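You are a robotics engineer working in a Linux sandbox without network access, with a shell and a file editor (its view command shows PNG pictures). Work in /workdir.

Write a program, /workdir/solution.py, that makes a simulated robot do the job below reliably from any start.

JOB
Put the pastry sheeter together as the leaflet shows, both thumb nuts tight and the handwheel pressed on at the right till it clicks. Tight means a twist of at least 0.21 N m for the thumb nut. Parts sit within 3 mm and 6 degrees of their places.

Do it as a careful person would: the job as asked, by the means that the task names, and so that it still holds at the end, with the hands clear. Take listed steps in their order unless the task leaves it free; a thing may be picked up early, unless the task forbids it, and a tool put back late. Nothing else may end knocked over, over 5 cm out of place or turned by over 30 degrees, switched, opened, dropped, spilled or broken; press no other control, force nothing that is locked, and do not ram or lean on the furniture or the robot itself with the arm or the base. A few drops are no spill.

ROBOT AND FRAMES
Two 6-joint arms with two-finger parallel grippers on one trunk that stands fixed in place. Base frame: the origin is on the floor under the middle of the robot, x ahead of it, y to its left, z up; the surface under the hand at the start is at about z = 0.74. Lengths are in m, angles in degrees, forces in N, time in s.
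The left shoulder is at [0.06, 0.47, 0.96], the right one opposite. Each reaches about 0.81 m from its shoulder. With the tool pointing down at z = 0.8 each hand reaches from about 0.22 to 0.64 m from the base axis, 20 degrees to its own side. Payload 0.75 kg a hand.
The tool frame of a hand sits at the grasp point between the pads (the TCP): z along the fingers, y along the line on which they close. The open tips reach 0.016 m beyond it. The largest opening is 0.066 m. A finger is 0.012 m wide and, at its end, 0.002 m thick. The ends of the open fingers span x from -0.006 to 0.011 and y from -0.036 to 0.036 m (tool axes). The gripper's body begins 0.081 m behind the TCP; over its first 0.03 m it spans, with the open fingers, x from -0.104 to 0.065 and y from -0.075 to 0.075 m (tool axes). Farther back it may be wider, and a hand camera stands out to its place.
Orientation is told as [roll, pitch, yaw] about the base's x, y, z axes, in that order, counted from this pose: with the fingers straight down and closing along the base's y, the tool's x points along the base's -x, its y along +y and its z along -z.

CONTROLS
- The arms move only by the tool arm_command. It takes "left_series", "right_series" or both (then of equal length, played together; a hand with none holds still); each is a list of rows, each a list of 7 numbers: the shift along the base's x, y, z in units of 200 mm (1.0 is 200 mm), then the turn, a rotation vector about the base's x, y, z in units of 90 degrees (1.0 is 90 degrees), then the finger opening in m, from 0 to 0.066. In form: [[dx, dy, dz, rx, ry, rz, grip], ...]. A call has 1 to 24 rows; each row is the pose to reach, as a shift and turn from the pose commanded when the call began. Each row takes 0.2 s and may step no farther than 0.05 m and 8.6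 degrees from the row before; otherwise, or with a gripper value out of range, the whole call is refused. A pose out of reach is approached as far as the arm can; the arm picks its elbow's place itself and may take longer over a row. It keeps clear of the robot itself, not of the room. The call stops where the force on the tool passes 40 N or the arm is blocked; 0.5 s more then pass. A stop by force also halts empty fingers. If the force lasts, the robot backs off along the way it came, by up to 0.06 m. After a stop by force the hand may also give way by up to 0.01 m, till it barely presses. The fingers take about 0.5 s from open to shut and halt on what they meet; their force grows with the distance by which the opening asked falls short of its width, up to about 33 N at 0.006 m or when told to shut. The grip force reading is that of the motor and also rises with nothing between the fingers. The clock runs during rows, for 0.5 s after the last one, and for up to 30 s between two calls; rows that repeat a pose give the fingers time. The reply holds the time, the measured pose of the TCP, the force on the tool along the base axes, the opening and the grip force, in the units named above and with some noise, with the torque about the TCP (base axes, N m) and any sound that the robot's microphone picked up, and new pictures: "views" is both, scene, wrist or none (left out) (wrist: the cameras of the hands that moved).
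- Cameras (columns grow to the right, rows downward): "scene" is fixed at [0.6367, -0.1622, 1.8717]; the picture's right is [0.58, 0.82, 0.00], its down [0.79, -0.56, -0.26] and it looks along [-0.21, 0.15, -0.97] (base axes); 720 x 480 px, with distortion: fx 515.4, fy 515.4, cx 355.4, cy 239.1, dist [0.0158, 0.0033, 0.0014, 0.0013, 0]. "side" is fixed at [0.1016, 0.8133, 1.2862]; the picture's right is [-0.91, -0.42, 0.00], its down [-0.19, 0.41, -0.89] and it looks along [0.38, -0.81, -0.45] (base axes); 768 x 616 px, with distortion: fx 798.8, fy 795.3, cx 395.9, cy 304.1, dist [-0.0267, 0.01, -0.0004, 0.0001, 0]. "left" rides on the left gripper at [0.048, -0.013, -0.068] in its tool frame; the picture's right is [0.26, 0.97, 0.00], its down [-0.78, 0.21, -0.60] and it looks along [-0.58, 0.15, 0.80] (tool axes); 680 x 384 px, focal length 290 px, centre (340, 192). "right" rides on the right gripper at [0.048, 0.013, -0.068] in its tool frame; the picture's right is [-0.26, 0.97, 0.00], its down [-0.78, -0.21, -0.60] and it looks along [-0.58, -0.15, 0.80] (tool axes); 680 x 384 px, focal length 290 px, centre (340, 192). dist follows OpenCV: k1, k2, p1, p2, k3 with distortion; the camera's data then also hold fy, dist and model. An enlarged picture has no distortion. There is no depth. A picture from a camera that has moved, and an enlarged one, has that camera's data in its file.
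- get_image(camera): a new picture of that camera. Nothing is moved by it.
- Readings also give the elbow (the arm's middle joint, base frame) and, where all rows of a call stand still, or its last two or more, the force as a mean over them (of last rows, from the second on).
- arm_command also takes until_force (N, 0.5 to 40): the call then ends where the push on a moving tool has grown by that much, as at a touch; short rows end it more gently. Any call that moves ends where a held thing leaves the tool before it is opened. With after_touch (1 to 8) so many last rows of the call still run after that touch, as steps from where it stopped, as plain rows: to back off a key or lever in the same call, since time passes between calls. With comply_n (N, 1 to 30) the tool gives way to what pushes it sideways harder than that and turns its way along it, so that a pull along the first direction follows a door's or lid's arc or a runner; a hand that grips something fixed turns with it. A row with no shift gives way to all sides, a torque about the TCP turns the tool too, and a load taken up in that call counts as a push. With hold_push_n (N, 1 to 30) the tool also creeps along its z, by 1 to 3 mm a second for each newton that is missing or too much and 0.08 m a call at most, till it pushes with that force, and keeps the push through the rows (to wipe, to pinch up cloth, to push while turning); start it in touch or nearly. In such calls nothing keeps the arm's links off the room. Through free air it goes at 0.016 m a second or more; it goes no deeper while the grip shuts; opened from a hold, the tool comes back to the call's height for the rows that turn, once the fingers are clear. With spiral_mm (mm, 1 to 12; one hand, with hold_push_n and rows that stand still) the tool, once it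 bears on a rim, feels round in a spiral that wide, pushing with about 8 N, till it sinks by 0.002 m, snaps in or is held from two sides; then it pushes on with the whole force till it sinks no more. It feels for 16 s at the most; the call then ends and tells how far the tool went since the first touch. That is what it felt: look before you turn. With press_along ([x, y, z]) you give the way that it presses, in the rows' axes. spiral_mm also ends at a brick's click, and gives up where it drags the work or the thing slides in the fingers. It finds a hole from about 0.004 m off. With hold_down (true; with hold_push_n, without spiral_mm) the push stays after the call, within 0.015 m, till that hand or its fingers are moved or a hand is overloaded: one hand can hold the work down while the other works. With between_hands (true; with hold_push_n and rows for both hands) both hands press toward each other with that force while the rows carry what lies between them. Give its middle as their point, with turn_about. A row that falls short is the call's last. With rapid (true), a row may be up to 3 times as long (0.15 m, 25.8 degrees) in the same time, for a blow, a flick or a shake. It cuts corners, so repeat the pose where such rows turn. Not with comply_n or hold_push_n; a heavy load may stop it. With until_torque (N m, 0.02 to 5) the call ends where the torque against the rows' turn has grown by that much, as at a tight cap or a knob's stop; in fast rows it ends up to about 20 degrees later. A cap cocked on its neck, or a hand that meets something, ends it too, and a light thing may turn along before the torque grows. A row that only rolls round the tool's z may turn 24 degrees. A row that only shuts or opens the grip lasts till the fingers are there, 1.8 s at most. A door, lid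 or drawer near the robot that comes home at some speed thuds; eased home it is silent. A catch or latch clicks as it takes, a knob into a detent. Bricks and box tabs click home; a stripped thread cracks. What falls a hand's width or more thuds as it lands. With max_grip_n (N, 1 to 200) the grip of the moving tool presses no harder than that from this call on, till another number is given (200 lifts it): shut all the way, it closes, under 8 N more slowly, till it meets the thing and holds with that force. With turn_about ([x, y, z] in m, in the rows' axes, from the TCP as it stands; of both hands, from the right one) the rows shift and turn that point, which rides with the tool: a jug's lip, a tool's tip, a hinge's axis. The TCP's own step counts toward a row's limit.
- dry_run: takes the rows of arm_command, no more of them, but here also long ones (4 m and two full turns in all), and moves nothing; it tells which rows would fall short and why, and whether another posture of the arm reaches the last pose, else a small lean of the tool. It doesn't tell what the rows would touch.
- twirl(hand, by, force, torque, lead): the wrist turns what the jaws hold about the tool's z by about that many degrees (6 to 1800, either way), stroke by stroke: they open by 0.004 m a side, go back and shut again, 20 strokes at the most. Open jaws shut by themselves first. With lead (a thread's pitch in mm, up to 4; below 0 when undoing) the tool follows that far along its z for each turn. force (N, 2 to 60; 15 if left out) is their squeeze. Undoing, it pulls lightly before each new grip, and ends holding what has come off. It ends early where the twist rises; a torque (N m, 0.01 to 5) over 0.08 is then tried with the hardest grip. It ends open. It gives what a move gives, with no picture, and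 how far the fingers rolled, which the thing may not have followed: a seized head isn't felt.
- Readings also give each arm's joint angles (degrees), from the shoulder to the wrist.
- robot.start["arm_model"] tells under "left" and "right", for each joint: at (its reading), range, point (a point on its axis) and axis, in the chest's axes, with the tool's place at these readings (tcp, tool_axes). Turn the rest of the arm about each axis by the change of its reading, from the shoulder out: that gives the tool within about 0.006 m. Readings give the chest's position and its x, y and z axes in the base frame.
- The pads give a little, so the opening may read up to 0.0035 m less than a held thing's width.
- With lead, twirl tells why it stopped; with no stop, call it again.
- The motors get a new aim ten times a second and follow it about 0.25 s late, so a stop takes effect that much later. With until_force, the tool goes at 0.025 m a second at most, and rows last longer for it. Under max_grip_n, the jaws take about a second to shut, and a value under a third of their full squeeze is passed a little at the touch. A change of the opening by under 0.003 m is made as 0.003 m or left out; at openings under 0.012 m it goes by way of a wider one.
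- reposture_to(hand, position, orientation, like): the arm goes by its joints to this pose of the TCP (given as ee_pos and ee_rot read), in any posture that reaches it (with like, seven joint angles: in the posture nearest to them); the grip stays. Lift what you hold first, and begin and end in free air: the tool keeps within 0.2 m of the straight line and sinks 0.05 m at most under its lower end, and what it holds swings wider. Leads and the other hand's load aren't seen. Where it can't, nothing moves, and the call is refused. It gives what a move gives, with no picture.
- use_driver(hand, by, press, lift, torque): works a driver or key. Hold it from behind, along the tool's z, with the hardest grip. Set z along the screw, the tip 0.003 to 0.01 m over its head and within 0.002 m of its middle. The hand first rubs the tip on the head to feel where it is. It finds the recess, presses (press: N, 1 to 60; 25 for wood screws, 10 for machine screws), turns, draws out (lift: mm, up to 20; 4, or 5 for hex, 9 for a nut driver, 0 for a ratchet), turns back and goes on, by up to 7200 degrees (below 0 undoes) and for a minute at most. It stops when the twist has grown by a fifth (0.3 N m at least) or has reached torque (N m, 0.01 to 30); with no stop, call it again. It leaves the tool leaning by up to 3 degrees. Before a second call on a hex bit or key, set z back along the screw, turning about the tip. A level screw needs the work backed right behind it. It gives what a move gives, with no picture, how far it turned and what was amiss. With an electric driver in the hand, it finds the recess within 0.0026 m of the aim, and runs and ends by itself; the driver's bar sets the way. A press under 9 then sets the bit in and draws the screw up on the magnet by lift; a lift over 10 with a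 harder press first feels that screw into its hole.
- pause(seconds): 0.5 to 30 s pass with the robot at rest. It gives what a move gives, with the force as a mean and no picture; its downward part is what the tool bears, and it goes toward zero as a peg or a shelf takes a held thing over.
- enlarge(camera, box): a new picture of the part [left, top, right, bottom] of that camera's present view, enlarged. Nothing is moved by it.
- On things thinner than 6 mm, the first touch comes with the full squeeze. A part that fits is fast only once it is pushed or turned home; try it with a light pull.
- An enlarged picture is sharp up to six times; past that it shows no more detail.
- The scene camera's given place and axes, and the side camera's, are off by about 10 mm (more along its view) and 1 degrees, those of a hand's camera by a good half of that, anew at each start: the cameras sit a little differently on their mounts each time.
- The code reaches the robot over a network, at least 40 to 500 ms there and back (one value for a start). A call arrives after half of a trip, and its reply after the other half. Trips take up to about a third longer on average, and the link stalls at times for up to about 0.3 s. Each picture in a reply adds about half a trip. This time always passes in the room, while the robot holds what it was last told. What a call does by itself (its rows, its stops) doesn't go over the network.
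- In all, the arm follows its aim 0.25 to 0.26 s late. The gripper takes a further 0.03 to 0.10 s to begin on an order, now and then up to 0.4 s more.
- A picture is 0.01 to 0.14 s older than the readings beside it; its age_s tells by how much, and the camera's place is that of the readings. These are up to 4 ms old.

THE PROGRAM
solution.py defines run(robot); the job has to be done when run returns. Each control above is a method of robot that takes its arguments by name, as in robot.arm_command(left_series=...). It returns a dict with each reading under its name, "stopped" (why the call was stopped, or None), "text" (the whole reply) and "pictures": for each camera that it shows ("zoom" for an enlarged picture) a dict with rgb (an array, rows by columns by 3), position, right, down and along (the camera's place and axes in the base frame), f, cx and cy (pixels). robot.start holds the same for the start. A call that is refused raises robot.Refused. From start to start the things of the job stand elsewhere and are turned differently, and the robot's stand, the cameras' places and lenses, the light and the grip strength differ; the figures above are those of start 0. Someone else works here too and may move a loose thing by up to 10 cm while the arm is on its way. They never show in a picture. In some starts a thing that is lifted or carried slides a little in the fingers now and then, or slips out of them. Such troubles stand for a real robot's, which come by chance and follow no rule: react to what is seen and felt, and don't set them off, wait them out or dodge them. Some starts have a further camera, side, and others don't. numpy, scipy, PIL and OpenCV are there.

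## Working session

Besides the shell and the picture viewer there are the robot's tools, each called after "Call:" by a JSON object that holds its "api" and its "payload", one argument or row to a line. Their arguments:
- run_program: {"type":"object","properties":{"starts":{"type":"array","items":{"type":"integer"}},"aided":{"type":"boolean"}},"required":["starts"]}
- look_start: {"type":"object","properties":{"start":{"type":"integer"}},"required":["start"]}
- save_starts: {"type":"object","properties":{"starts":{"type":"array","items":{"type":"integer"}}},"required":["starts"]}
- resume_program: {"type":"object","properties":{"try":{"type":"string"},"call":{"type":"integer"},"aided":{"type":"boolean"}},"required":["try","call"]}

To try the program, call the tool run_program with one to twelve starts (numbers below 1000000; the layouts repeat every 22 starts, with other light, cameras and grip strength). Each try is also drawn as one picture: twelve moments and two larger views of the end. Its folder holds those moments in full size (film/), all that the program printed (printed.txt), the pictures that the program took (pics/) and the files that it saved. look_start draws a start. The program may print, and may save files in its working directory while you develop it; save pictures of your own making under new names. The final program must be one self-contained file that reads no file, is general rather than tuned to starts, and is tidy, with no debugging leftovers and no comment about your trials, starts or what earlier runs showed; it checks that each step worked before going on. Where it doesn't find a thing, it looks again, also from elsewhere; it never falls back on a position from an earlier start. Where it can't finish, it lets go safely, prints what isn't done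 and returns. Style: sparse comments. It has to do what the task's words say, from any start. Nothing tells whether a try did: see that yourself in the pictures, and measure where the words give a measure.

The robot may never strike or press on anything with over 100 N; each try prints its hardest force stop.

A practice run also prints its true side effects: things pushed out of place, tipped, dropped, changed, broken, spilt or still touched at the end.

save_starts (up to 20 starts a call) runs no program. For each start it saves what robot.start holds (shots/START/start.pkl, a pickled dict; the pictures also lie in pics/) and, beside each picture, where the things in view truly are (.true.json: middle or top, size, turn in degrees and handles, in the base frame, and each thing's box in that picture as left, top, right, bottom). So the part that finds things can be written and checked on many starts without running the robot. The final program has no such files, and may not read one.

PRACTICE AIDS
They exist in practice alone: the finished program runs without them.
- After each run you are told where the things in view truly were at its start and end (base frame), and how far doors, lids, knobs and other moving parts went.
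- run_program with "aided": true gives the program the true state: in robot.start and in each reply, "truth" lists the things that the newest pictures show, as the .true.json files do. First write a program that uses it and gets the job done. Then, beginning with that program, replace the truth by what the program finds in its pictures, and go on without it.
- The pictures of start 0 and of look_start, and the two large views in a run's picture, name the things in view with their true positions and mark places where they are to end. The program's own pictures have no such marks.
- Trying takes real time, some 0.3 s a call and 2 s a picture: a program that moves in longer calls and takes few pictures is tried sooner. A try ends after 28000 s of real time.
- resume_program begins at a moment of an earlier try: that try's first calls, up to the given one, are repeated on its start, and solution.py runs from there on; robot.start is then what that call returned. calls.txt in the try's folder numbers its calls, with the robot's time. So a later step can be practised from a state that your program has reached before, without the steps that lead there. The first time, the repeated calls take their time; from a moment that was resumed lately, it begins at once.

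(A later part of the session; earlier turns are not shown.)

```bash
cd /workdir && cat src/30_kin.py src/35_hand.py src/40_parts.py src/50_terrain.py
```

```text
# ---------------------------------------------------------------- arm kinematics

DOWN = np.diag([-1.0, 1.0, -1.0])
JOINTS = [0, 1, 3, 4, 5, 6]


def read_pose(reply, side):
    R = Rotation.from_euler('xyz', reply[side + '_ee_rot'], degrees=True).as_matrix()
    return pose(reply[side + '_ee_pos'], R @ DOWN)


class Chain:
    """The joints of one arm as the motors read them, in the base frame."""

    def __init__(self, start, side):
        model = start['arm_model'][side]
        chest = np.array(start['chest position'])
        self.rest = np.array(model['at'])[JOINTS] * DEG
        self.range = np.array(model['range'])[JOINTS] * DEG
        self.points = np.array(model['point'])[JOINTS] + chest
        self.axes = unit(np.array(model['axis'])[JOINTS])
        u, _, vt = np.linalg.svd(np.array(model['tool_axes']).T)
        self.tool = pose(model['tcp'] + chest, u @ vt)

    def forward(self, q):
        """The tool's pose, and a point on and the direction of each joint's axis."""
        R, p = np.eye(3), np.zeros(3)
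        points, axes = np.empty((6, 3)), np.empty((6, 3))
        for i in range(6):
            points[i], axes[i] = R @ self.points[i] + p, R @ self.axes[i]
            R = turn(axes[i] * (q[i] - self.rest[i])) @ R
            p = points[i] - R @ self.points[i]
        return pose(p, R) @ self.tool, points, axes

    def jacobian(self, q):
        T, points, axes = self.forward(q)
        return T, np.hstack([np.cross(axes, T[:3, 3] - points), axes]).T

    def solve(self, T, q):
        """Joint angles near q that reach T, or None."""
        q = np.array(q, float)
        for _ in range(25):
            at, J = self.jacobian(q)
            error = np.r_[T[:3, 3] - at[:3, 3], cv2.Rodrigues(T[:3, :3] @ at[:3, :3].T)[0].ravel()]
            if norm(error) < 2e-4:
                return q
            step = np.linalg.solve(J.T @ J + 2e-5 * np.eye(6), J.T @ error)
            q += step * min(1, 0.5 / np.abs(step).max())
        return None

    def postures(self, poses):
        """Elbow-up joint angles for many poses at once, with the elbow's bend; 0 is out of reach."""
        upright, points, axes = self.forward(np.zeros(6))
        signs = np.sign(axes[np.arange(6), [2, 1, 1, 2, 1, 2]])
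        upper, fore = points[2] - points[1], norm(points[4] - points[2])
        R = poses[:, :3, :3] @ upright[:3, :3].T
        wrist = poses[:, :3, 3] - R @ (upright[:3, 3] - points[4]) - points[1]
        heading = np.arctan2(wrist[:, 1], wrist[:, 0])
        bend = np.arccos(np.clip(((wrist ** 2).sum(1) - upper @ upper - fore ** 2) / (2 * norm(upper) * fore), -1, 1))
        slope = (np.arctan2(norm(wrist[:, :2], axis=1), wrist[:, 2])
                 - np.arctan2(fore * np.sin(bend), norm(upper) + fore * np.cos(bend)))
        crook = np.arctan2(upper[0], upper[2])
        W = Rotation.from_euler('ZY', np.c_[heading, slope + bend]).as_matrix().transpose(0, 2, 1) @ R
        return signs * np.c_[heading, slope - crook, bend + crook, np.arctan2(W[:, 1, 2], W[:, 0, 2]),
                             np.arccos(np.clip(W[:, 2, 2], -1, 1)), np.arctan2(W[:, 2, 1], -W[:, 2, 0])], bend

    def slack(self, q):
        """How far the nearest joint is from its limit."""
        return np.minimum(q - self.range[:, 0], self.range[:, 1] - q).min(-1)


class Calibration:
    """Maps an arm's readings to the world: a base pose, joint offsets and the camera's mount."""

    SPREAD = np.r_[0.03, 0.03, 0.004, np.array([0.4, 0.4, 2.0]) * DEG,
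                   np.full(6, 2 * DEG), np.full(3, 0.004), np.full(3, 0.6 * DEG)]

    def __init__(self, chain, base, mount):
        self.chain, self.base0, self.mount0 = chain, base, mount
        self.sightings = []
        self.covariance = np.diag(self.SPREAD ** 2)
        self._use(np.zeros(18))

    def _use(self, x):
        self.x, self.bias = x, x[6:12]
        self.base, self.mount = moved(self.base0, x[:6], np.zeros(3)), moved(self.mount0, x[12:])

    def tool(self, q):
        return self.base @ self.chain.forward(q + self.bias)[0]

    def camera(self, q):
        return self.tool(q) @ self.mount

    def joints(self, T, q):
        """The readings near q at which the tool truly is at T, or None."""
        q = self.chain.solve(inv(self.base) @ T, q + self.bias)
        return None if q is None else q - self.bias

    def _slopes(self, q):
        T, points, axes = self.chain.forward(q + self.bias)
        T, points, axes = self.base @ T, apply(self.base, points), axes @ self.base[:3, :3].T
        C = T @ self.mount
        base = np.eye(6)
        base[:3, 3:] = np.cross(np.eye(3), C[:3, 3] - self.x[:3]).T
        joints = np.hstack([np.cross(axes, C[:3, 3] - points), axes]).T
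        return C, np.hstack([base, joints, np.kron(np.eye(2), T[:3, :3])])

    def doubt(self, q):
        """Covariance of the camera's predicted pose."""
        J = self._slopes(q)[1]
        return J @ self.covariance @ J.T + np.diag(np.repeat([0.4 * MM, 0.06 * DEG], 3) ** 2)

    def learn(self, q, located):
        floor = np.diag(np.repeat([0.3 * MM, 0.04 * DEG], 3) ** 2)
        self.sightings.append((q, located.T, np.linalg.inv(4 * np.linalg.inv(located.information) + floor)))
        for _ in range(3):
            H, b = np.diag(self.SPREAD ** -2.0), -self.x / self.SPREAD ** 2
            for q, T, W in self.sightings:
                C, J = self._slopes(q)
                r = offset(T, C)
                W = W / (1 + r @ W @ r / 100) if len(self.sightings) > 6 else W
                H, b = H + J.T @ W @ J, b + J.T @ W @ r
            self.covariance = np.linalg.inv(H)
            self._use(self.x + self.covariance @ b)


# ---------------------------------------------------------------- the gripper's shape

WIDE = 0.066
TIP = np.array([3, 0, 15]) * MM
FINGER = [(16, -2.2, 8.2, 0, 1.5), (-34, -21.5, 21, 5.3, 24.3), (-47, -26.5, 27, 6.6, 27.8),
          (-58, -28, 27.5, 7.8, 27.8), (-74, -19.5, 19.5, 8, 27.8)]


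def skin(solids, spacing):
    """Points spread over the surfaces of convex solids."""
    points = []
    for corners in solids:
        for a, b, c in corners[ConvexHull(corners).simplices]:
            n = int(max(norm(b - a), norm(c - a), norm(c - b)) / spacing * 1.5) + 1
            i, j = np.nonzero(np.add.outer(np.arange(n + 1), np.arange(n + 1)) <= n)
            points.append(a + np.outer(i / n, b - a) + np.outer(j / n, c - a))
    points = np.vstack(list(solids) + points)
    return points[np.sort(np.unique(np.round(points / spacing), axis=0, return_index=True)[1])]


def finger_corners(sections):
    return np.array([(x, y, z) for z, x0, x1, y0, y1 in sections for x in (x0, x1) for y in (y0, y1)]) * MM


def palm_points():
    def slab(outline, half):
        return np.array([(x, y, z) for x, z in outline for y in (-half, half)]) * MM

    return skin([slab([(-21, -74), (21, -74), (29, -92), (20, -103), (-21, -103)], 76),
                 slab([(-104, -95), (-120, -123), (-79, -141), (-66, -114)], 22),
                 slab([(-42, -87), (-70, -114), (-70, -135), (15, -135), (15, -87)], 18),
                 slab([(20, -85), (48, -71), (61, -83), (52, -93), (20, -93)], 25),
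                 slab([(-40, -135), (40, -135), (40, -215), (-40, -215)], 32)], 9 * MM)


FINGER_POINTS = np.vstack([skin([finger_corners(FINGER[:2])], 2.8 * MM),
                           skin([finger_corners(FINGER[1:])], 6 * MM)])
PALM_POINTS = palm_points()


def hand_points(opening):
    finger = FINGER_POINTS + Y * opening / 2
    return np.vstack([finger, finger * [1, -1, 1], PALM_POINTS])


HAND_CORNERS = hand_points(0.02)[ConvexHull(hand_points(0.02)).vertices]


def finger_shape(opening):
    s = Shape()
    corners = (finger_corners(FINGER) + Y * opening / 2) / MM
    s.solid(corners)
    s.solid(corners * [1, -1, 1])
    return s.done()


# ---------------------------------------------------------------- the kit

SIDES = (-1, 1)
BENCH = -15 * MM
MAT_X, MAT_Y = (-207, 138), (-428, 428)


def at(x, y, z, R=None):
    return pose(np.array([x, y, z]) * MM, R)


def spins(axis, count):
    return [pose(R=turn(axis * 2 * np.pi * k / count)) for k in range(count)]


def frame_shape():
    s = Shape().box((-85, 85), (-100, 100), (3, 15), 1.7)
    for i, j in itertools.product(SIDES, SIDES):
        s.lathe((62 * i, 78 * j, 0), Z, [(15, 7), (75.1, 7)])
        s.lathe((62 * i, 78 * j, 0), Z, [(75.1, 3.5), (84, 3.5), (87, 1.2)], rings=[0])
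        s.prism(1, (78.1 * j, 91.9 * j), [(12.1 * i, 15), (29.9 * i, 15), (29.9 * i, 134.9),
                                          (13.8 * i, 134.9), (12.1 * i, 131.7)])
        s.box((23.8 * i, 27.1 * i), (30.2 * j, 59.8 * j), (15, 20.7))
    for j in SIDES:
        s.box((-12.1, 12.1), (78.1 * j, 91.9 * j), (15, 40))
        s.lathe((-21 * j, 85 * j, 0), Z, [(134.9, 3.85), (153.6, 3.85), (155.1, 2.9)], rings=[0, 2])
        s.box((-33.4, -29.9), (73.1 * j, 80.5 * j), (90, 130))
        s.box((-42.3, -38.4), (73.1 * j, 84.4 * j), (90, 124))
        s.box((-38.4, -29.9), (80.5 * j, 84.4 * j), (90, 126))
        s.box((-38.4, -33.4), (73.1 * j, 80.5 * j), (90, 94))
    return s.done()


def holder_shape():
    s = Shape()
    for i, j in itertools.product(SIDES, SIDES):
        for x in (10, 90):
            s.solid(list(itertools.product((x + 6.5 * i, x + 10.5 * i), (287 + 83 * j, 293 + 83 * j), (0, 26))))
        s.solid(list(itertools.product((-170 + 2 * i, -170 + 6 * i), (55 * j - 6, 55 * j + 6), (0, 13))))
        s.solid(list(itertools.product((-168, -127), (-190 + 8 * j, -190 + 12 * j), (0, 15))))
        s.solid(list(itertools.product((-147.5 + 24 * i, -147.5 + 34 * i), (-198, -182), (0, 10))))
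    for y in (-300, -375):
        s.solid(list(itertools.product((-163, -157), (y - 3, y + 3), (0, 9))))
    s.solid(list(itertools.product((-100, -49), (205, 375), (0, 7.5))))
    return s.done()


def block_shape(height, notch=None):
    s = Shape(0.35)
    solid = notch or height
    for ends, w in (((-10.35, -7.5), 16.95), ((-7.5, 7.5), 11.5), ((7.5, 10.35), 16.95)):
        s.prism(1, ends, [(x * i, z) for i in SIDES for x, z in ((w - 1.7, 0), (w, 2.3), (w, solid))])
        for i in SIDES if notch else ():
            s.prism(1, ends, [(6.5 * i, notch), (w * i, notch), (w * i, height),
                              (8.35 * i, height), (6.5 * i, height - 3.1)])
    return s.done()


def roller_shape(spline):
    s = Shape().lathe((0, 0, 0), Y, [(-73.4, 16.8), (-71.5, 19), (71.5, 19), (73.4, 16.8)])
    for j in SIDES:
        s.lathe((0, 0, 0), Y * j, [(73.4, 5.95), (99.9, 5.95)])
    if spline:
        s.lathe((0, 0, 0), -Y, [(99.9, 4.2), (112, 4.2), (116, 2.5)], rings=[2])
    return s.done()


def table_shape():
    s = Shape().box((-27.9, 27.9), (-65.9, 65.9), (10, 12.5))
    for i in SIDES:
        s.box((-27.9, 27.9), (63.4 * i, 65.9 * i), (12.5, 23))
        s.box((24.6 * i, 27 * i), (-60.4, 60.4), (0, 10))
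        s.box((-11.8, 11.8), (65.9 * i, 88.8 * i), (10, 12.5)).ring((0, 78 * i, 12.5), Z, 4.3)
    return s.done()


def pan_shape():
    s = Shape()
    s.solid(list(itertools.product((-19.8, 19.8), (-72.4, 72.4), (0, 2))))
    for i in SIDES:
        s.box((19.8 * i, 22.4 * i), (-71.5, 71.5), (0, 16), 0.2)
        s.box((-19, 19), (72.4 * i, 74.8 * i), (0, 16), 0.2)
    return s.done()


def bridge_shape():
    s = Shape().box((-30, 30), (-96, 96), (0, 5.8)).box((-7, 7), (-34.8, 34.8), (5.8, 27.7), 2.8)
    return s.ring((-21, 85, 5.8), Z, 4.55).ring((21, -85, 5.8), Z, 4.55).done()


def nut_shape():
    s = Shape(0.35, 0.45).lathe((0, 0, 0), Z, [(0, 8), (6, 8)])
    s.lathe((0, 0, 0), Z, [(6, 13.9), (6.6, 14.4), (17.4, 14.4), (18, 13.9)], rings=[0, 3])
    return s.ring((0, 0, 18), Z, 4.25).ring((0, 0, 0), Z, 4.8).done()


def wheel_shape():
    s = Shape().lathe((0, 0, 0), Y, [(-7, 35), (-4, 38), (4, 38), (7, 35)])
    s.lathe((0, 0, 0), Y, [(7, 11), (15, 11)], rings=[1])
    s.lathe((31, 0, 0), Y, [(-32, 3.7), (-28, 5.8), (-20, 5.8), (-7, 3.5)], rings=[0])
    s.ring((0, 7, 0), Y, 29).ring((0, -7, 0), Y, 29).ring((0, -7.1, 0), Y, 11)
    return s.ring((0, 15, 0), Y, 5.95).done()


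FRAME = Body(frame_shape(), pose(), 'frame')
MAT = Body(Shape(2).box(MAT_X, MAT_Y, (-15, 0), 2).done(), pose(), 'mat')
HOLDERS = Body(holder_shape(), pose(), 'holders', 1.5 * MM)
LEAFLET = Body(Shape().prism(1, (-340, 260), [(168, -15), (340, -15), (340, 225), (262, 225)]).done(), pose(), 'leaflet')


class Kind:
    """A kind of part. twins leave it looking the same; downs are the ways it can lie."""

    def __init__(self, name, colour, shape, twins, downs, holder=None, squeeze=200):
        self.name, self.colour, self.shape, self.twins = name, colour, shape, np.array(twins)
        self.holder, self.squeeze = holder, squeeze
        self.skin = skin(shape.corners, 2.5 * MM)
        self.small = shape.radius < 0.035
        self.rests = []
        for down in downs:
            R = swing(unit(down), -Z)
            low = (shape.vertices @ R.T)[:, 2].min()
            self.rests.append(pose(-R @ shape.centre * [1, 1, 0] - low * Z, R))
        self.grasps = []

    def likeness(self, A, B):
        """The twin of pose A that is turned least from B, and that angle."""
        twins = A @ self.twins
        cosines = (np.einsum('nij,ij->n', twins[:, :3, :3], B[:3, :3]) - 1) / 2
        return twins[cosines.argmax()], np.arccos(min(cosines.max(), 1))

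    def headings(self, rest, count):
        """The rest turned about the vertical in count steps, without those that look the same."""
        poses = []
        for spin in spins(Z, count):
            if not poses or self.likeness(spin @ rest, poses[0])[1] > np.pi / count:
                poses.append(spin @ rest)
            else:
                break
        return poses

    def pinch(self, closing, width, places, tilts, depth=0.0, cost=0.0, down=-Z):
        """Adds grasps whose fingertips reach depth past one of the places."""
        for point, tilt, flip in itertools.product(places, tilts, SIDES):
            y, z = closing * flip, turn(closing * tilt * DEG) @ down
            x = np.cross(y, z)
            T = at(*(np.array(point) + (depth - 16) * z - 3 * x), np.column_stack([x, y, z]))
            points = hand_points((width + 5) * MM)
            if self.shape.distance(apply(T, np.vstack([points, points[::2] - 0.012 * Z]))).min() > 0.8 * MM:
                self.grasps.append(Grasp(T, width * MM, cost + 15 * norm(np.array(point) * MM - self.shape.centre)))
        return self


class Part(Body):
    def __init__(self, kind, T):
        super().__init__(kind.shape, T, kind.name)
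        self.kind, self.seat, self.failures = kind, None, {}


class Grasp:
    def __init__(self, T, width, cost):
        self.T, self.width, self.cost = T, width, cost


def make_kinds():
    around, leaning, halves = range(-180, 180, 15), range(-60, 61, 15), spins(Z, 2)
    kinds = []
    for name, colour, height, notch, levels in (('lower bearing', 'warm', 26.7, 14.3, (9,)),
                                                ('gap block', 'green', 41, 28.5, (13, 22)),
                                                ('top block', 'black', 26.8, None, (11, 17))):
        block = Kind(name, colour, block_shape(height, notch), halves, (-Z, Y, X, Z))
        block.pinch(Y, 20.7, [(x, 0, z) for x in (-5, 0, 5) for z in levels], around)
        kinds.append(block.pinch(X, 33.9, [(0, 9, height * share) for share in (0.45, 0.7)], around, 3.5, cost=0.5))
    steel = Kind('steel roller', 'steel', roller_shape(True), spins(Y, 24), [-Z], at(10, 290, 22.6))
    wood = Kind('wooden roller', 'warm', roller_shape(False),
                [a @ b for a in spins(Y, 24) for b in halves], [-Z], at(90, 290, 22.6))
    for roller, ahead in ((steel, 12), (wood, 25)):
        places = [(0, y, 0) for y in (-ahead, 0, ahead)]
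        kinds.append(roller.pinch(X, 37, places, leaning, 8).pinch(X, 37.5, places, leaning, 4, cost=1))
    table = Kind('dough table', 'steel', table_shape(), halves, (-Z, Z, X))
    table.pinch(X, 55.5, [(0, y, 8) for y in (0, -20, -40)], around, 2)
    for tilt in range(-60, 61, 10):
        table.pinch(Y, 2.5, [(x, -64.65, 14 + 5.2 * abs(np.sin(tilt * DEG))) for x in (-20, 0, 20)],
                    [tilt], cost=1)
    table.pinch(X, 23.6, [(0, -77, 11.2)], range(20, 66, 5), 3.5, cost=2)
    pan = Kind('flour pan', 'warm', pan_shape(), halves, (-Z, Z, X), squeeze=15)
    pan.pinch(X, 44.8, [(0, y, 9) for y in (0, -15, -30, -45)], around, 2.5)
    pan.pinch(X, 2.6, [(21.1, y, 8) for y in (-30, 0, 30)], leaning, cost=1)
    guard = Kind('finger guard', 'warm', Shape().box((-1.55, 1.55), (-79.6, 79.6), (-22.5, 22.5), 0.5).done(),
                 [a @ b for a in spins(Y, 2) for b in halves], [X], at(-170, 0, 22.5))
    guard.pinch(X, 3.1, [(0, y, z) for y in (0, -25) for z in (4, 10)], leaning)
    bridge = Kind('bridge plate', 'steel', bridge_shape(), halves, [-Z], at(-74.5, 290, 8.5))
    bridge.pinch(X, 14, [(0, y, 13) for y in (0, -14)], leaning)
    nut = Kind('thumb nut', 'warm', nut_shape(), spins(Z, 24), (-Z, X, Z))
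    nut.pinch(Y, 28.5, [(0, 0, 12)], range(-70, 71, 10), 3.5)
    nut.pinch(Y, 28.5, [(0, 0, 9)], range(-180, 180, 10), 3, cost=0.5)
    wheel = Kind('handwheel', 'warm', wheel_shape(), [pose()], [(0, 1, -0.33), (-0.38, -1, 0)],
                 at(-147.6, -190, 38.2))
    for tilt in around:
        wheel.pinch(Y, 14, [turn(Y * tilt * DEG) @ Z * 31], [tilt], 2)
    return {kind.name: kind for kind in kinds + [table, pan, guard, bridge, nut, wheel]}


class Seat:
    """A place in the sheeter.

    A part goes in along way, meets its guides entry before the end and may slide the last drop."""

    def __init__(self, kind, label, T, entry, drop=0.0, way=-Z, turns=None):
        self.kind, self.label, self.T = kind, label, T
        self.entry, self.drop, self.way = entry * MM, drop * MM, way
        self.turns = kind.twins if turns is None else np.array(turns)

    def awkwardness(self, poses):
        """The cost of letting the part go in poses that lean away from the seat's."""
        axis = self.T[:3, :3].T @ self.way
        upright = self.kind.holder is None
        return upright * (np.arccos(np.minimum(poses[:, :3, :3] @ axis @ self.way, 1)) / (7 * DEG)) ** 2


def make_seats(kinds):
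    def pair(name, z, entry, drop):
        return [Seat(kinds[name], f'{side} {name}', at(0, 85 * j, z), entry, drop)
                for side, j in (('left', 1), ('right', -1))]

    def single(name, T, *rest):
        return Seat(kinds[name], name, T, *rest)

    rocked = [moved(pose(), np.r_[0, 0, 0, Y * a * DEG], np.sign(a) * 22.4 * MM * X) for a in (0, -7, 7, -14, 14)]
    return [single('flour pan', at(0, 0, 15), 6, 0, -Z, [r @ t for r in rocked for t in spins(Z, 2)]),
            *pair('lower bearing', 40, 95, 18),
            single('steel roller', at(0, 0, 60.3), 25, 6),
            *pair('gap block', 66.7, 68, 18),
            single('wooden roller', at(0, 0, 101.2), 25, 6),
            *pair('top block', 107.7, 27, 12),
            Seat(kinds['dough table'], 'back dough table', at(62, 0, 65.1), 12, 6),
            Seat(kinds['dough table'], 'front dough table', at(-62, 0, 65.1), 12, 6),
            single('finger guard', at(-35.9, 0, 116.5), 36, 12),
            single('bridge plate', at(0, 0, 135), 20, 6),
            Seat(kinds['thumb nut'], 'left thumb nut', at(-21, 85, 140.8), 14.3),
            Seat(kinds['thumb nut'], 'right thumb nut', at(21, -85, 140.8), 14.3),
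            single('handwheel', at(0, -115, 60.3), 16, 9, Y, spins(Y, 24))]


# ---------------------------------------------------------------- free space

MARGINS = np.array([1, 2.5, 5, 10]) * MM
CORNER, CELLS = np.array([-330, -760]), np.array([760, 1520])


def relief(body):
    """The body's heights on a millimetre grid, grown by each margin, and the grid's first cell."""
    key = body.T.tobytes()
    if body.relief is None or body.relief[0] != key:
        def cells(points, border):
            xy = apply(body.T, points)[:, :2] / MM - CORNER
            return [np.clip(v, 0, CELLS).astype(int) for v in (xy.min(0) - border, xy.max(0) + border + 1)]

        low, high = cells(body.shape.vertices, 12)
        height = np.full(np.maximum(high - low, 1), -1, np.float32)
        for planes, corners in zip(body.shape.planes, body.shape.corners):
            a, b = cells(corners, 1)
            n = planes[:, :3] @ body.T[:3, :3].T
            rise = np.where(np.abs(n[:, 2]) < 1e-5, 1e-5, n[:, 2])
            xy = (np.mgrid[a[0]:b[0], a[1]:b[1]].transpose(1, 2, 0) + CORNER) * MM
            z = -(xy @ n[:, :2].T + planes[:, 3] - n @ body.T[:3, 3]) / rise
            top, bottom = z[..., rise > 0].min(-1), z[..., rise < 0].max(-1)
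            patch = height[a[0] - low[0]:b[0] - low[0], a[1] - low[1]:b[1] - low[1]]
            np.maximum(patch, np.where(top >= bottom, top, -1), out=patch)
        grown = []
        for margin in MARGINS:
            r = np.arange(-int(margin / MM), int(margin / MM) + 1)
            disc = (np.hypot(*np.meshgrid(r, r)) <= margin / MM).astype(np.uint8)
            grown.append(cv2.dilate(height, disc) + np.float32(margin))
        body.relief = key, low, np.array(grown)[:, :high[0] - low[0], :high[1] - low[1]]
    return body.relief[1:]


class Terrain:
    """What stands on the bench, as seen from straight above."""

    def __init__(self, bodies):
        self.heights = np.empty((len(MARGINS), *CELLS), np.float32)
        self.heights[:] = (BENCH + MARGINS)[:, None, None]
        for body in bodies:
            (i, j), grown = relief(body)
            patch = self.heights[:, i:i + grown.shape[1], j:j + grown.shape[2]]
            np.maximum(patch, grown, out=patch)

    def headroom(self, points):
        """For each margin, how far the lowest of the points is above the obstacles."""
        i, j = np.clip(points[..., :2] / MM - CORNER + 0.5, 0, CELLS - 1).astype(int).reshape(-1, 2).T
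        return (points[..., 2].ravel() - self.heights[:, i, j]).min(1)

    def clearance(self, points):
        """The number of margins by which the points are clear."""
        return int((self.headroom(points) >= 0).sum())
```

```bash
cd /workdir && cat src/60_arm.py src/70_find.py
```

```text
# ---------------------------------------------------------------- one arm

class Trouble(Exception):
    """A step did not go as planned."""


class Arm:
    """Moves the tool to world poses, making up for the sag and dead band of each joint."""

    BAND = np.array([0.17, 1.13, 0.44, 0.18, 0.28, 0.2]) * DEG
    PARKED = np.array([-30, -40, 130, 0, 65, 0]) * DEG

    def __init__(self, robot, side, base):
        start = robot.start
        self.robot, self.side, self.chain = robot, side, Chain(start, side)
        self.nominal = inv(read_pose(start, side)) @ camera_pose(start['pictures'][side])
        self.model = Calibration(self.chain, base, self.nominal)
        self._read(start)
        self.aim, self.grip, self.squeeze = self.q.copy(), WIDE, 200
        self.sag, self.band = np.zeros(6), self.BAND.copy()
        self.unsure = np.array([np.diag([(0.8 * b) ** 2, (0.25 * b) ** 2]) for b in self.BAND])
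        self.fix, self.load = np.eye(4), None

    def _read(self, reply):
        q = np.array(reply[self.side + '_joint angles'])[JOINTS] * DEG
        finer = self.chain.solve(read_pose(reply, self.side), q)
        self.q = q if finer is None or np.abs(finer - q).max() > 2 * DEG else finer
        self.opening, self.reply = reply[self.side + '_opening'], reply

    @property
    def tool(self):
        return self.fix @ self.model.tool(self.q)

    @property
    def parked(self):
        return np.abs(self.q - self.PARKED).max() < 8 * DEG

    def postures(self, poses):
        """Readings for many tool poses, and the cost of working in each; inf where it can't."""
        q, bend = self.chain.postures(inv(self.fix @ self.model.base) @ poses)
        q = q - self.model.bias
        strain = np.array([(55 - bend / DEG) / 20, (30 - q[:, 4] / DEG) / 12, (np.abs(q[:, 3]) / DEG - 70) / 30,
                           (20 - self.chain.slack(q) / DEG) / 10, (bend / DEG - 115) / 10])
        able = (bend > 15 * DEG) & (q[:, 4] > 10 * DEG) & (np.abs(q[:, 3]) < 125 * DEG) \
            & (self.chain.slack(q) > 4 * DEG)
        return q, np.where(able, (np.maximum(strain, 0) ** 2).sum(0), np.inf)

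    def forearm(self, T):
        """Points under the forearm when the tool is at T."""
        wrist, shoulder = apply(T, -0.2 * Z), apply(self.model.base, self.chain.points[1])
        beside = 0.03 * unit(np.cross(Z, shoulder - wrist))
        line = wrist + np.outer(np.arange(0, 0.3, 0.012), unit(shoulder - wrist)) - 0.035 * Z
        return np.vstack([line - beside, line, line + beside])

    def outline(self, T, opening):
        """Points all over the hand, its load and the forearm."""
        points = [apply(T, hand_points(opening)), self.forearm(T)]
        if self.load:
            points.append(apply(T @ self.load.T, self.load.kind.skin))
        return np.vstack(points)

    def send(self, aims, grips, **options):
        """Plays commanded joint angles and openings, a row each."""
        aims, grips = list(aims), list(grips)
        while aims:
            origin, steps = self.chain.forward(self.aim)[0], [np.zeros(6)]
            for q in aims[:24]:
                step = offset(self.chain.forward(q)[0], origin)
                if norm(step[3:] - steps[-1][3:]) > 8.4 * DEG and len(steps) > 1:
                    break
                steps.append(step)
            rows = [[*map(float, s[:3] / 0.2), *map(float, s[3:] / (90 * DEG)), float(np.clip(g, 0, WIDE))]
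                    for s, g in zip(steps[1:], grips)]
            self._read(self.robot.arm_command(**{self.side + '_series': rows}, **options))
            self.aim, self.grip = aims[len(rows) - 1], grips[len(rows) - 1]
            aims, grips = aims[len(rows):], grips[len(rows):]
            if self.reply['stopped']:
                self.aim = self.q.copy()
                raise Trouble(f'the {self.side} arm was stopped: {self.reply["stopped"]}')

    def leads(self, path, pace):
        """The commands that pull the joints along a path of readings, and the way each last moved."""
        aims, ways = [self.aim], None
        for a, b in zip(path, path[1:]):
            way = np.sign(b - a) * (np.abs(b - a) > 0.01 * DEG)
            if ways is None or (way != ways).any():
                aims += self._divide(aims[-1], a - self.sag + 0.85 * way * self.band, 0.04)
            aims += self._divide(aims[-1], b - self.sag + way * self.band, pace)
            ways = way
        return aims[1:], ways

    def _divide(self, a, b, pace):
        poses = [self.chain.forward(q)[0] for q in np.linspace(a, b, 5)]
        steps = np.array([offset(B, A) for A, B in zip(poses, poses[1:])])
        rows = 4 * max(norm(steps[:, :3], axis=1).max() / pace, norm(steps[:, 3:], axis=1).max() / (7.8 * DEG))
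        return list(np.linspace(a, b, int(rows) + 2)[1:])

    def follow(self, path, pace, grip=None, free=True):
        """Goes through the readings in path; a free move, with no contact, teaches the friction model."""
        before, last = self.q, path[-2] if len(path) > 1 else self.q
        aims, ways = self.leads([self.q, *path], pace)
        self.send(aims, [self.grip if grip is None else grip] * len(aims))
        if free:
            self._learn(ways * ((self.q - last) * ways > 0.03 * DEG), np.abs(self.q - before).max())

    def _learn(self, ways, travel):
        drift = min(travel / (30 * DEG), 1) * 0.4 * self.BAND + 0.02 * DEG
        self.unsure += drift[:, None, None] ** 2 * np.diag([1, 0.15])
        for i in np.flatnonzero(ways):
            h = np.array([1, -ways[i]])
            gain = self.unsure[i] @ h / (h @ self.unsure[i] @ h + (0.09 * DEG) ** 2)
            surprise = np.clip(self.q[i] - self.aim[i] - h @ [self.sag[i], self.band[i]], -1.5 * DEG, 1.5 * DEG)
            self.sag[i] += gain[0] * surprise
            self.band[i] = np.clip(self.band[i] + gain[1] * surprise, 0.4 * self.BAND[i], 2 * self.BAND[i])
            self.unsure[i] -= np.outer(gain, h @ self.unsure[i])

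    def trace(self, poses):
        """Readings along straight lines from the tool through the poses."""
        path, last = [self.q], self.tool
        for T in poses:
            step = offset(T, last)
            count = int(max(norm(step[:3]) / 0.02, norm(step[3:]) / (7 * DEG))) + 1
            for share in np.arange(1, count + 1) / count:
                q = self.model.joints(inv(self.fix) @ moved(last, step * share), path[-1])
                if q is None or self.chain.slack(q) < 2 * DEG or np.abs(q - path[-1]).max() > 40 * DEG:
                    raise Trouble(f'the {self.side} arm cannot go straight there')
                path.append(q)
            last = T
        return path[1:]

    def line(self, *poses, pace=0.011, grip=None, free=True):
        self.follow(self.trace(poses), pace, grip, free)

    def reach(self, T, tolerance, tries=3, grip=None):
        """Goes straight to T through free air and corrects until it is within tolerance."""
        for _ in range(tries):
            error = offset(T, self.tool)
            if norm(error[:3]) + 0.03 * norm(error[3:]) < tolerance and grip in (None, self.grip):
                break
            self.line(T, grip=grip)
        return norm(offset(T, self.tool)[:3])

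    def travel(self, goal, terrain, grip=None):
        """Swings to the readings goal, rising at the shoulder as far as the obstacles ask."""
        self.fix = np.eye(4)
        opening = max(self.opening, grip or 0)
        up = -np.eye(6)[1] * DEG
        count = int(np.abs(goal - self.q).max() / (2.5 * DEG)) + 3
        shares, lifts = np.linspace(0, 1, count), np.zeros(count)
        for k, share in enumerate(shares):
            q = self.q + share * (goal - self.q)
            spare = min(0.012, 0.02 * np.abs(goal - self.q).max() * min(share, 1 - share) / (6 * DEG) - 0.008)
            while terrain.headroom(self.outline(self.model.tool(q + lifts[k] * up), opening))[-1] < spare:
                lifts[k] += 1.5
                if lifts[k] > 60:
                    raise Trouble(f'no free way for the {self.side} arm')
        lifts = np.maximum(lifts, np.maximum(np.r_[lifts[1:], 0], np.r_[0, lifts[:-1]]))
        ramps = np.array([(a, b) for a in range(0, 64, 1) for b in range(0, 64, 1)])
        fits = (ramps[:, :1] + np.outer(ramps[:, 1] - ramps[:, 0], shares) >= lifts).all(1)
        first, last = min(ramps[fits], key=lambda r: r @ r)
        path = [self.q + first * up] * (2 if first else 0) + [goal + last * up] * (2 if last else 0)
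        self.follow(path + [goal], 0.04, grip)

    def go(self, T, terrain, grip=None):
        self.fix = np.eye(4)
        q, cost = self.postures(T[None])
        if np.isinf(cost[0]):
            raise Trouble(f'out of reach for the {self.side} arm')
        self.travel(self.model.joints(T, q[0]) if cost[0] < 1 else q[0], terrain, grip)

    def set_grip(self, opening, squeeze=None):
        options = {}
        if squeeze not in (None, self.squeeze):
            self.squeeze, options = squeeze, {'max_grip_n': squeeze}
        self.send([self.aim] * 2, [opening] * 2, **options)

    def riders(self):
        back = inv(self.model.mount)
        bodies = [Body(finger_shape(self.opening), back, 'fingers', 1.5 * MM)]
        return bodies + ([Body(self.load.shape, back @ self.load.T, 'load', 1.5 * MM)] if self.load else [])

    def shoot(self, *targets):
        """A picture from the hand, and a closer one of each group of world points."""
        picture = self.robot.get_image(camera=self.side)['pictures'][self.side]
        q = self.chain.solve(camera_pose(picture) @ inv(self.nominal), self.q)
        self.q = self.q if q is None else q
        shot = Shot(self.tool @ self.model.mount, [View(picture)], self.riders())
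        for points in targets:
            shot.views += close_up(self.robot, self.side, shot, points)
        return shot

    def sight(self, shot, landmarks, others, fresh=False):
        """Finds the camera among the landmarks, and corrects the arm's model by it."""
        shot.T = self.model.camera(self.q)
        doubt = self.model.doubt(self.q)
        slopes = lever(shot.T, np.zeros(3))[:3]
        wrong = np.sqrt(np.linalg.eigvalsh(slopes @ doubt @ slopes.T)[-1])
        prior = np.linalg.inv(doubt * 1.5 + np.diag(np.repeat([1.0 * MM, 0.3 * DEG], 3) ** 2))
        if wrong > 2 * MM or fresh:
            located = search(shot, [shot], landmarks, others, prior, np.clip(wrong / 6, 1.5 * MM, 4 * MM))
        else:
            located = fit(shot, [shot], landmarks, others, 2.5 * MM, prior)
        log(f'  sight {self.side} wrong {wrong/MM:.1f} score {located.score:.2f} n {located.count}', #DBG
            offset(shot.T, self.model.camera(self.q)) / UNITS) #DBG
        keep('sight', shot, landmarks, others) #DBG
        if located.score < 0.4 or located.count < 40:
            shot.T = self.tool @ self.model.mount
            return False
        if not self.load:
            self.model.learn(self.q, located)
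        self.fix = shot.T @ inv(self.model.camera(self.q))
        return True


def close_up(robot, camera, shot, points):
    """An enlarged view that shows the world points, unless it would show hardly more detail."""
    wide = shot.views[0]
    uv = np.clip(wide.project(apply(inv(shot.T), points)), 0, wide.size)
    share = max(((np.ptp(uv, axis=0) + 24) / wide.size).max(), 0.2)
    if share > 0.7:
        return []
    half = share * wide.size / 2
    centre = np.clip((uv.min(0) + uv.max(0)) / 2, half, wide.size - half)
    box = [int(round(v)) for v in (*(centre - half), *(centre + half))]
    return [View(robot.enlarge(camera=camera, box=box)['pictures']['zoom'])]


# ---------------------------------------------------------------- finding things

MAT_TOP = 0.755


def plan_view(shot, view, xs, ys, z):
    """The picture as a map of the level z, with rows along xs, and which of its cells are in view."""
    grid = np.stack(np.broadcast_arrays(xs[:, None], ys[None], z), -1)
    C = apply(inv(shot.T), grid)
    uv = view.project(C).astype(np.float32)
    return cv2.remap(view.rgb, uv, None, cv2.INTER_LINEAR).astype(np.float32), view.contains(uv) & (C[..., 2] > 0)


def find_mat(shot):
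    """The world's pose in the frame of shot, whose z is the base's, from the blue of the mat."""
    cell = 5 * MM
    xs, ys = np.arange(-0.1, 1.1, cell), np.arange(-0.9, 0.9, cell)
    image, seen = plan_view(shot, shot.views[0], xs, ys, MAT_TOP)
    bright = image.min(2)
    white = np.median(image[seen & (bright >= np.percentile(bright[seen], 80))], axis=0)
    r, g, b = ((image + 8) / white).transpose(2, 0, 1)
    blue = (b > 1.3 * r) & (b > 1.08 * g) & (b > 0.25)
    votes = (seen * (blue - 0.6 * (~blue & (b > 0.55)) - 0.1 * ~blue)).astype(np.float32)
    size = tuple(round((high - low) * MM / cell) | 1 for low, high in (MAT_Y, MAT_X))
    best = 0, None
    for angle in np.arange(-60, 61):
        M = cv2.getRotationMatrix2D((len(ys) / 2, len(xs) / 2), angle, 1)
        level = cv2.warpAffine(votes, M, votes.shape[::-1], flags=cv2.WARP_INVERSE_MAP | cv2.INTER_LINEAR)
        _, share, _, (j, i) = cv2.minMaxLoc(cv2.blur(level, size, borderType=cv2.BORDER_CONSTANT))
        if share > best[0]:
            y, x = M @ [j, i, 1] * cell + [ys[0], xs[0]]
            best = share, pose([x, y, MAT_TOP], turn(Z * angle * DEG)) @ at(-np.mean(MAT_X), 0, 0)
    return best[1] if best[0] > 0.1 else None


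def locate_scene(shot, others=()):
    """Settles a fixed camera whose pose is off by a little, mostly by a turn about itself."""
    prior = hinged(shot.T, np.zeros(3), stiffness([6 * MM, 6 * MM, 12 * MM], 1.0 * DEG, shot.T[:3, :3]))
    return search(shot, [shot], [FRAME, MAT], others, prior, 5 * MM, 1500)


def beyond_mat(point):
    """How far a point lies outside the mat, and the way out over that edge."""
    gaps = np.r_[MAT_X[0] * MM - point[0], point[0] - MAT_X[1] * MM, MAT_Y[0] * MM - point[1], point[1] - MAT_Y[1] * MM]
    return gaps.max(), (-X, X, -Y, Y)[gaps.argmax()]


def settle(kind, T):
    """How a part that is level with the mat at T may come to lie: on it, off it or over its edge."""
    centre, corners = apply(T, kind.shape.centre), apply(T, kind.shape.vertices)
    gap, out = beyond_mat(centre)
    feet = (corners[corners[:, 2] < 1.5 * MM] - centre) @ out + gap
    poses = [T] if gap < 7 * MM else []
    if gap > -5 * MM and feet.min() < 0 and feet.max() > 17 * MM:
        tip = np.cross(Z, out) * np.arcsin(-BENCH / feet.max())
        poses.append(moved(T, np.r_[0, 0, 0, tip], (centre - gap * out) * [1, 1, 0]))
    if gap > -3 * MM and feet.min() > -14 * MM or not poses:
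        poses.append(moved(T, BENCH * Z))
    return poses


def resting(part, shift, angle):
    """What is known of the pose of a part that lies somewhere about here."""
    level = np.abs(part.T[2, :3]).max() > np.cos(3 * DEG) or part.kind.holder is not None
    rise, lean = (1.0 * MM, 1.0 * DEG) if level else (4 * MM, 8 * DEG)
    return stiffness([shift, shift, rise], [lean, lean, angle])


def colours(rgb, white):
    """Which pixels could belong to the mat, and which to parts of each colour."""
    r, g, b = np.moveaxis((rgb.astype(np.float32) + 6) / (white + 6), -1, 0)
    warmth, value = np.log(r / b), np.maximum(np.maximum(r, g), b)
    green = g > 1.12 * np.maximum(r, b)
    mat = (warmth < -0.24) & ~green
    grey = ~mat & ~green & (warmth < 0.25)
    return {'mat': mat, 'green': green, 'warm': ~mat & ~green & ~grey, 'steel': grey,
            'black': grey & (value < 0.6), 'glare': grey & (value > 0.7)}


def whiteness(shot):
    """The colour of the bench and the sheeter's pale frame in this shot."""
    image, seen = plan_view(shot, shot.views[0], np.arange(-0.22, 0.3, 0.005), np.arange(-0.6, 0.6, 0.005), BENCH)
    pixels = image[seen]
    if len(pixels) < 50:
        return np.full(3, 200.0)
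    grey = pixels[np.ptp(pixels, axis=1) < 0.22 * pixels.max(1) + 1]
    if len(grey) < 50:
        return np.full(3, 200.0)
    return np.maximum(np.median(grey[grey.min(1) >= np.percentile(grey.min(1), 70)], axis=0), 110)


def silhouette(size, project, bodies):
    mask = np.zeros(size, np.uint8)
    for body in bodies:
        for corners in body.shape.corners:
            uv = np.clip(project(apply(body.T, corners)), -3000, 3000)
            cv2.fillConvexPoly(mask, cv2.convexHull(np.round(uv).astype(np.int32)), 1)
    return mask


def tint(shot, part, others):
    """The share of the part's outline in the shot that has its colour, less that of a rim around it."""
    back = inv(shot.T)
    centre = apply(back, part.centre)
    view = max(shot.views, key=lambda v: v.f * v.contains(v.project(centre)))
    step = max(int(0.5 * MM * view.f / max(centre[2], 0.02)), 1)
    rgb = cv2.blur(view.rgb, (3, 3))[::step, ::step]

    def mask(bodies):
        return silhouette(rgb.shape[:2], lambda P: view.project(apply(back, P)) / step, bodies)

    front = [b for b in list(others) + shot.covers() if b is not part and norm(b.centre - part.centre) < 0.3
             and apply(back, apply(b.T, b.shape.vertices))[:, 2].min() > 0]
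    own, free = mask([part]), mask(front) == 0
    width = 2 * max(int(3 * MM * view.f / max(centre[2], 0.02) / step), 2) + 1
    rim = cv2.dilate(own, np.ones((width, width), np.uint8)) > cv2.dilate(own, np.ones((3, 3), np.uint8))
    inside, around = rgb[(own > 0) & free], rgb[rim & free]
    if min(len(inside), len(around)) < 10:
        return 0.7
    classes = colours(inside, whiteness(shot))
    like = classes[part.kind.colour]
    if part.kind.colour == 'warm' and beyond_mat(part.centre)[0] < 0:
        like = like | classes['glare']
    if part.kind.colour == 'black':
        like = classes['steel'] & ~classes['glare']
    shaded = inside.max(1) < 0.6 * np.percentile(around.max(1), 75)
    share = min((like | shaded).mean(), 3 * like.mean() + (part.kind.colour in ('black', 'steel')))
    if part.kind.colour != 'steel' and like.any():
        usual = np.median(inside[like], axis=0) + 8
        ratio = np.log((around + 8.0) / usual)
        share -= ((np.abs(ratio.mean(1)) < 0.3) & (np.ptp(ratio, axis=1) < 0.14)).mean()
    return np.clip(1.2 * share, 0, 1)


def guesses(shot, kind, place, radius, count):
    """The count poses for each way of lying, within radius of place, that best match the edges."""
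    back, eye = inv(shot.T), shot.T[:3, 3]
    centre = apply(back, place)
    view = max(shot.views, key=lambda v: v.f * v.contains(v.project(centre)))
    one = Shot(shot.T, [view], shot.riders)
    grain = max(1.0 * MM if kind.small else 1.8 * MM, radius / 50)
    k = int(np.clip(np.round(np.log2(grain * view.f / max(centre[2], 0.02))), 0, 4))
    span = int(np.clip(radius * view.f / max(centre[2], 0.02) / 2 ** k, 2, 70))
    maps = np.pad(view.closeness(k), ((0, 0), (span, span), (span, span)), constant_values=0.15)
    windows = np.lib.stride_tricks.sliding_window_view(maps, (2 * span + 1,) * 2, (1, 2))
    chosen = []
    for rest in kind.rests:
        found = []
        for heading in kind.headings(rest, 24 if kind.small else 72):
            T = settle(kind, pose(place * [1, 1, 0]) @ heading)[0]
            P, t = one.visible(view, Body(kind.shape, T), (), 2 ** k * (2.5 if kind.small else 4))
            if len(P) < 12:
                continue
            uv = view.project(apply(back, P))
            tangent = view.project(apply(back, P + 1e-4 * t)) - uv
            b = np.round(np.arctan2(-tangent[:, 0], tangent[:, 1]) * 8 / np.pi).astype(int) % 8
            u, v = (uv / 2 ** k + 1.5).astype(int).T
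            _, top, _, peak = cv2.minMaxLoc(windows[b, v, u].mean(0))
            middle = apply(T, kind.shape.centre)
            ray = shot.T[:3, :3] @ view.rays(view.project(apply(back, middle)) + (np.array(peak) - span) * 2 ** k)
            found.append(((top - 0.2) * len(P) ** 0.3, heading, ray / min(ray[2], -0.05)))
        taken = []
        for rate, heading, ray in sorted(found, key=lambda f: -f[0]):
            if len(taken) < count and all(kind.likeness(heading, other)[1] > 17 * DEG for other in taken):
                taken.append(heading)
                height = apply(heading, kind.shape.centre)[2] - eye[2]
                for T in settle(kind, pose((eye + ray * height) * [1, 1, 0]) @ heading):
                    chosen.append((rate, moved(T, ray * [1, 1, 0] * (apply(T, kind.shape.centre)[2] - eye[2] - height))))
    return [T for rate, T in chosen if rate > 0.55 * max(c[0] for c in chosen)]


def appraise(shot, part, located, others):
    """The merit of a fitted part, from 0 to 1, and its rank among rival explanations."""
    merit = 0 if clashes(part, others) else located.score * tint(shot, part, others)
    usual = 1 if part.T[2, 2] > 0.8 or part.kind.holder is not None else 0.95 if part.kind.small else 0.75
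    floating = beyond_mat(part.centre)[0] > 2.5 * MM and apply(part.T, part.shape.vertices)[:, 2].min() > -6 * MM
    return merit, merit * located.count ** 0.15 * usual * (0.88 if floating else 1)


def identify(shot, kind, place, radius, others):
    """The best explanation of the shot by a part of this kind near place: rank, merit and part."""
    best = 0, 0, None
    for T in guesses(shot, kind, place, radius, 3 if kind.small else 2):
        part = Part(kind, T)
        near = [b for b in others if norm(b.centre - part.centre) < b.shape.radius + 0.2]
        prior = resting(part, 2 * MM, (6 if kind.small else 2.5) * DEG)
        merit, rank = appraise(shot, part, search(part, [shot], [part], near, prior, 0.8 * MM, 600, 1, 4), near)
        if rank > best[0]:
            best = rank, merit, part
    return best


def clashes(part, others):
    points = apply(part.T, part.kind.skin[::3])
    return any((other.distance(points) < -1 * MM).mean() > 0.04 for other in others
               if other is not part and other is not HOLDERS
               and norm(other.centre - part.centre) < other.shape.radius + part.shape.radius)


def patches(shot, kind, known):
    """Places where the shot shows the kind's colour and nothing known, the likeliest first."""
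    cell, level = 2 * MM, 8 * MM
    xs, ys = np.arange(-0.24, 0.28, cell), np.arange(-0.68, 0.68, cell)
    image, seen = plan_view(shot, shot.views[0], xs, ys, level)
    eye = shot.T[:3, 3]

    def project(P):
        P = eye + (P - eye) * (level - eye[2]) / np.minimum(P[:, 2:] - eye[2], -0.01)
        return (P[:, 1::-1] - [ys[0], xs[0]]) / cell

    hidden = cv2.dilate(silhouette(seen.shape, project, known + shot.covers()), np.ones((3, 3), np.uint8))
    hidden[np.ix_(xs > 0.19, (ys > -0.3) & (ys < 0.22))] = 1
    on_mat = cv2.erode(silhouette(seen.shape, project, [MAT]), np.ones((7, 7), np.uint8)) > 0
    classes = colours(image, whiteness(shot))
    like = {'steel': classes['steel'] & on_mat, 'warm': classes['warm'] | classes['glare'] & on_mat}
    like = (like.get(kind.colour, classes[kind.colour]) & seen & (hidden == 0)).astype(np.float32)
    if kind.small:
        response = cv2.blur(like, (11, 11)) - 1.3 * cv2.blur(like, (35, 35))
    else:
        response = cv2.GaussianBlur(like, (0, 0), 11) - 0.3 * cv2.blur(like, (101, 101))
    response[xs < -0.228] = 0
    while True:
        _, top, _, (j, i) = cv2.minMaxLoc(response)
        if top < 0.15:
            return
        yield np.array([xs[i], ys[j], level]), top
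        cv2.circle(response, (j, i), 12 if kind.small else 28, 0, -1)
```

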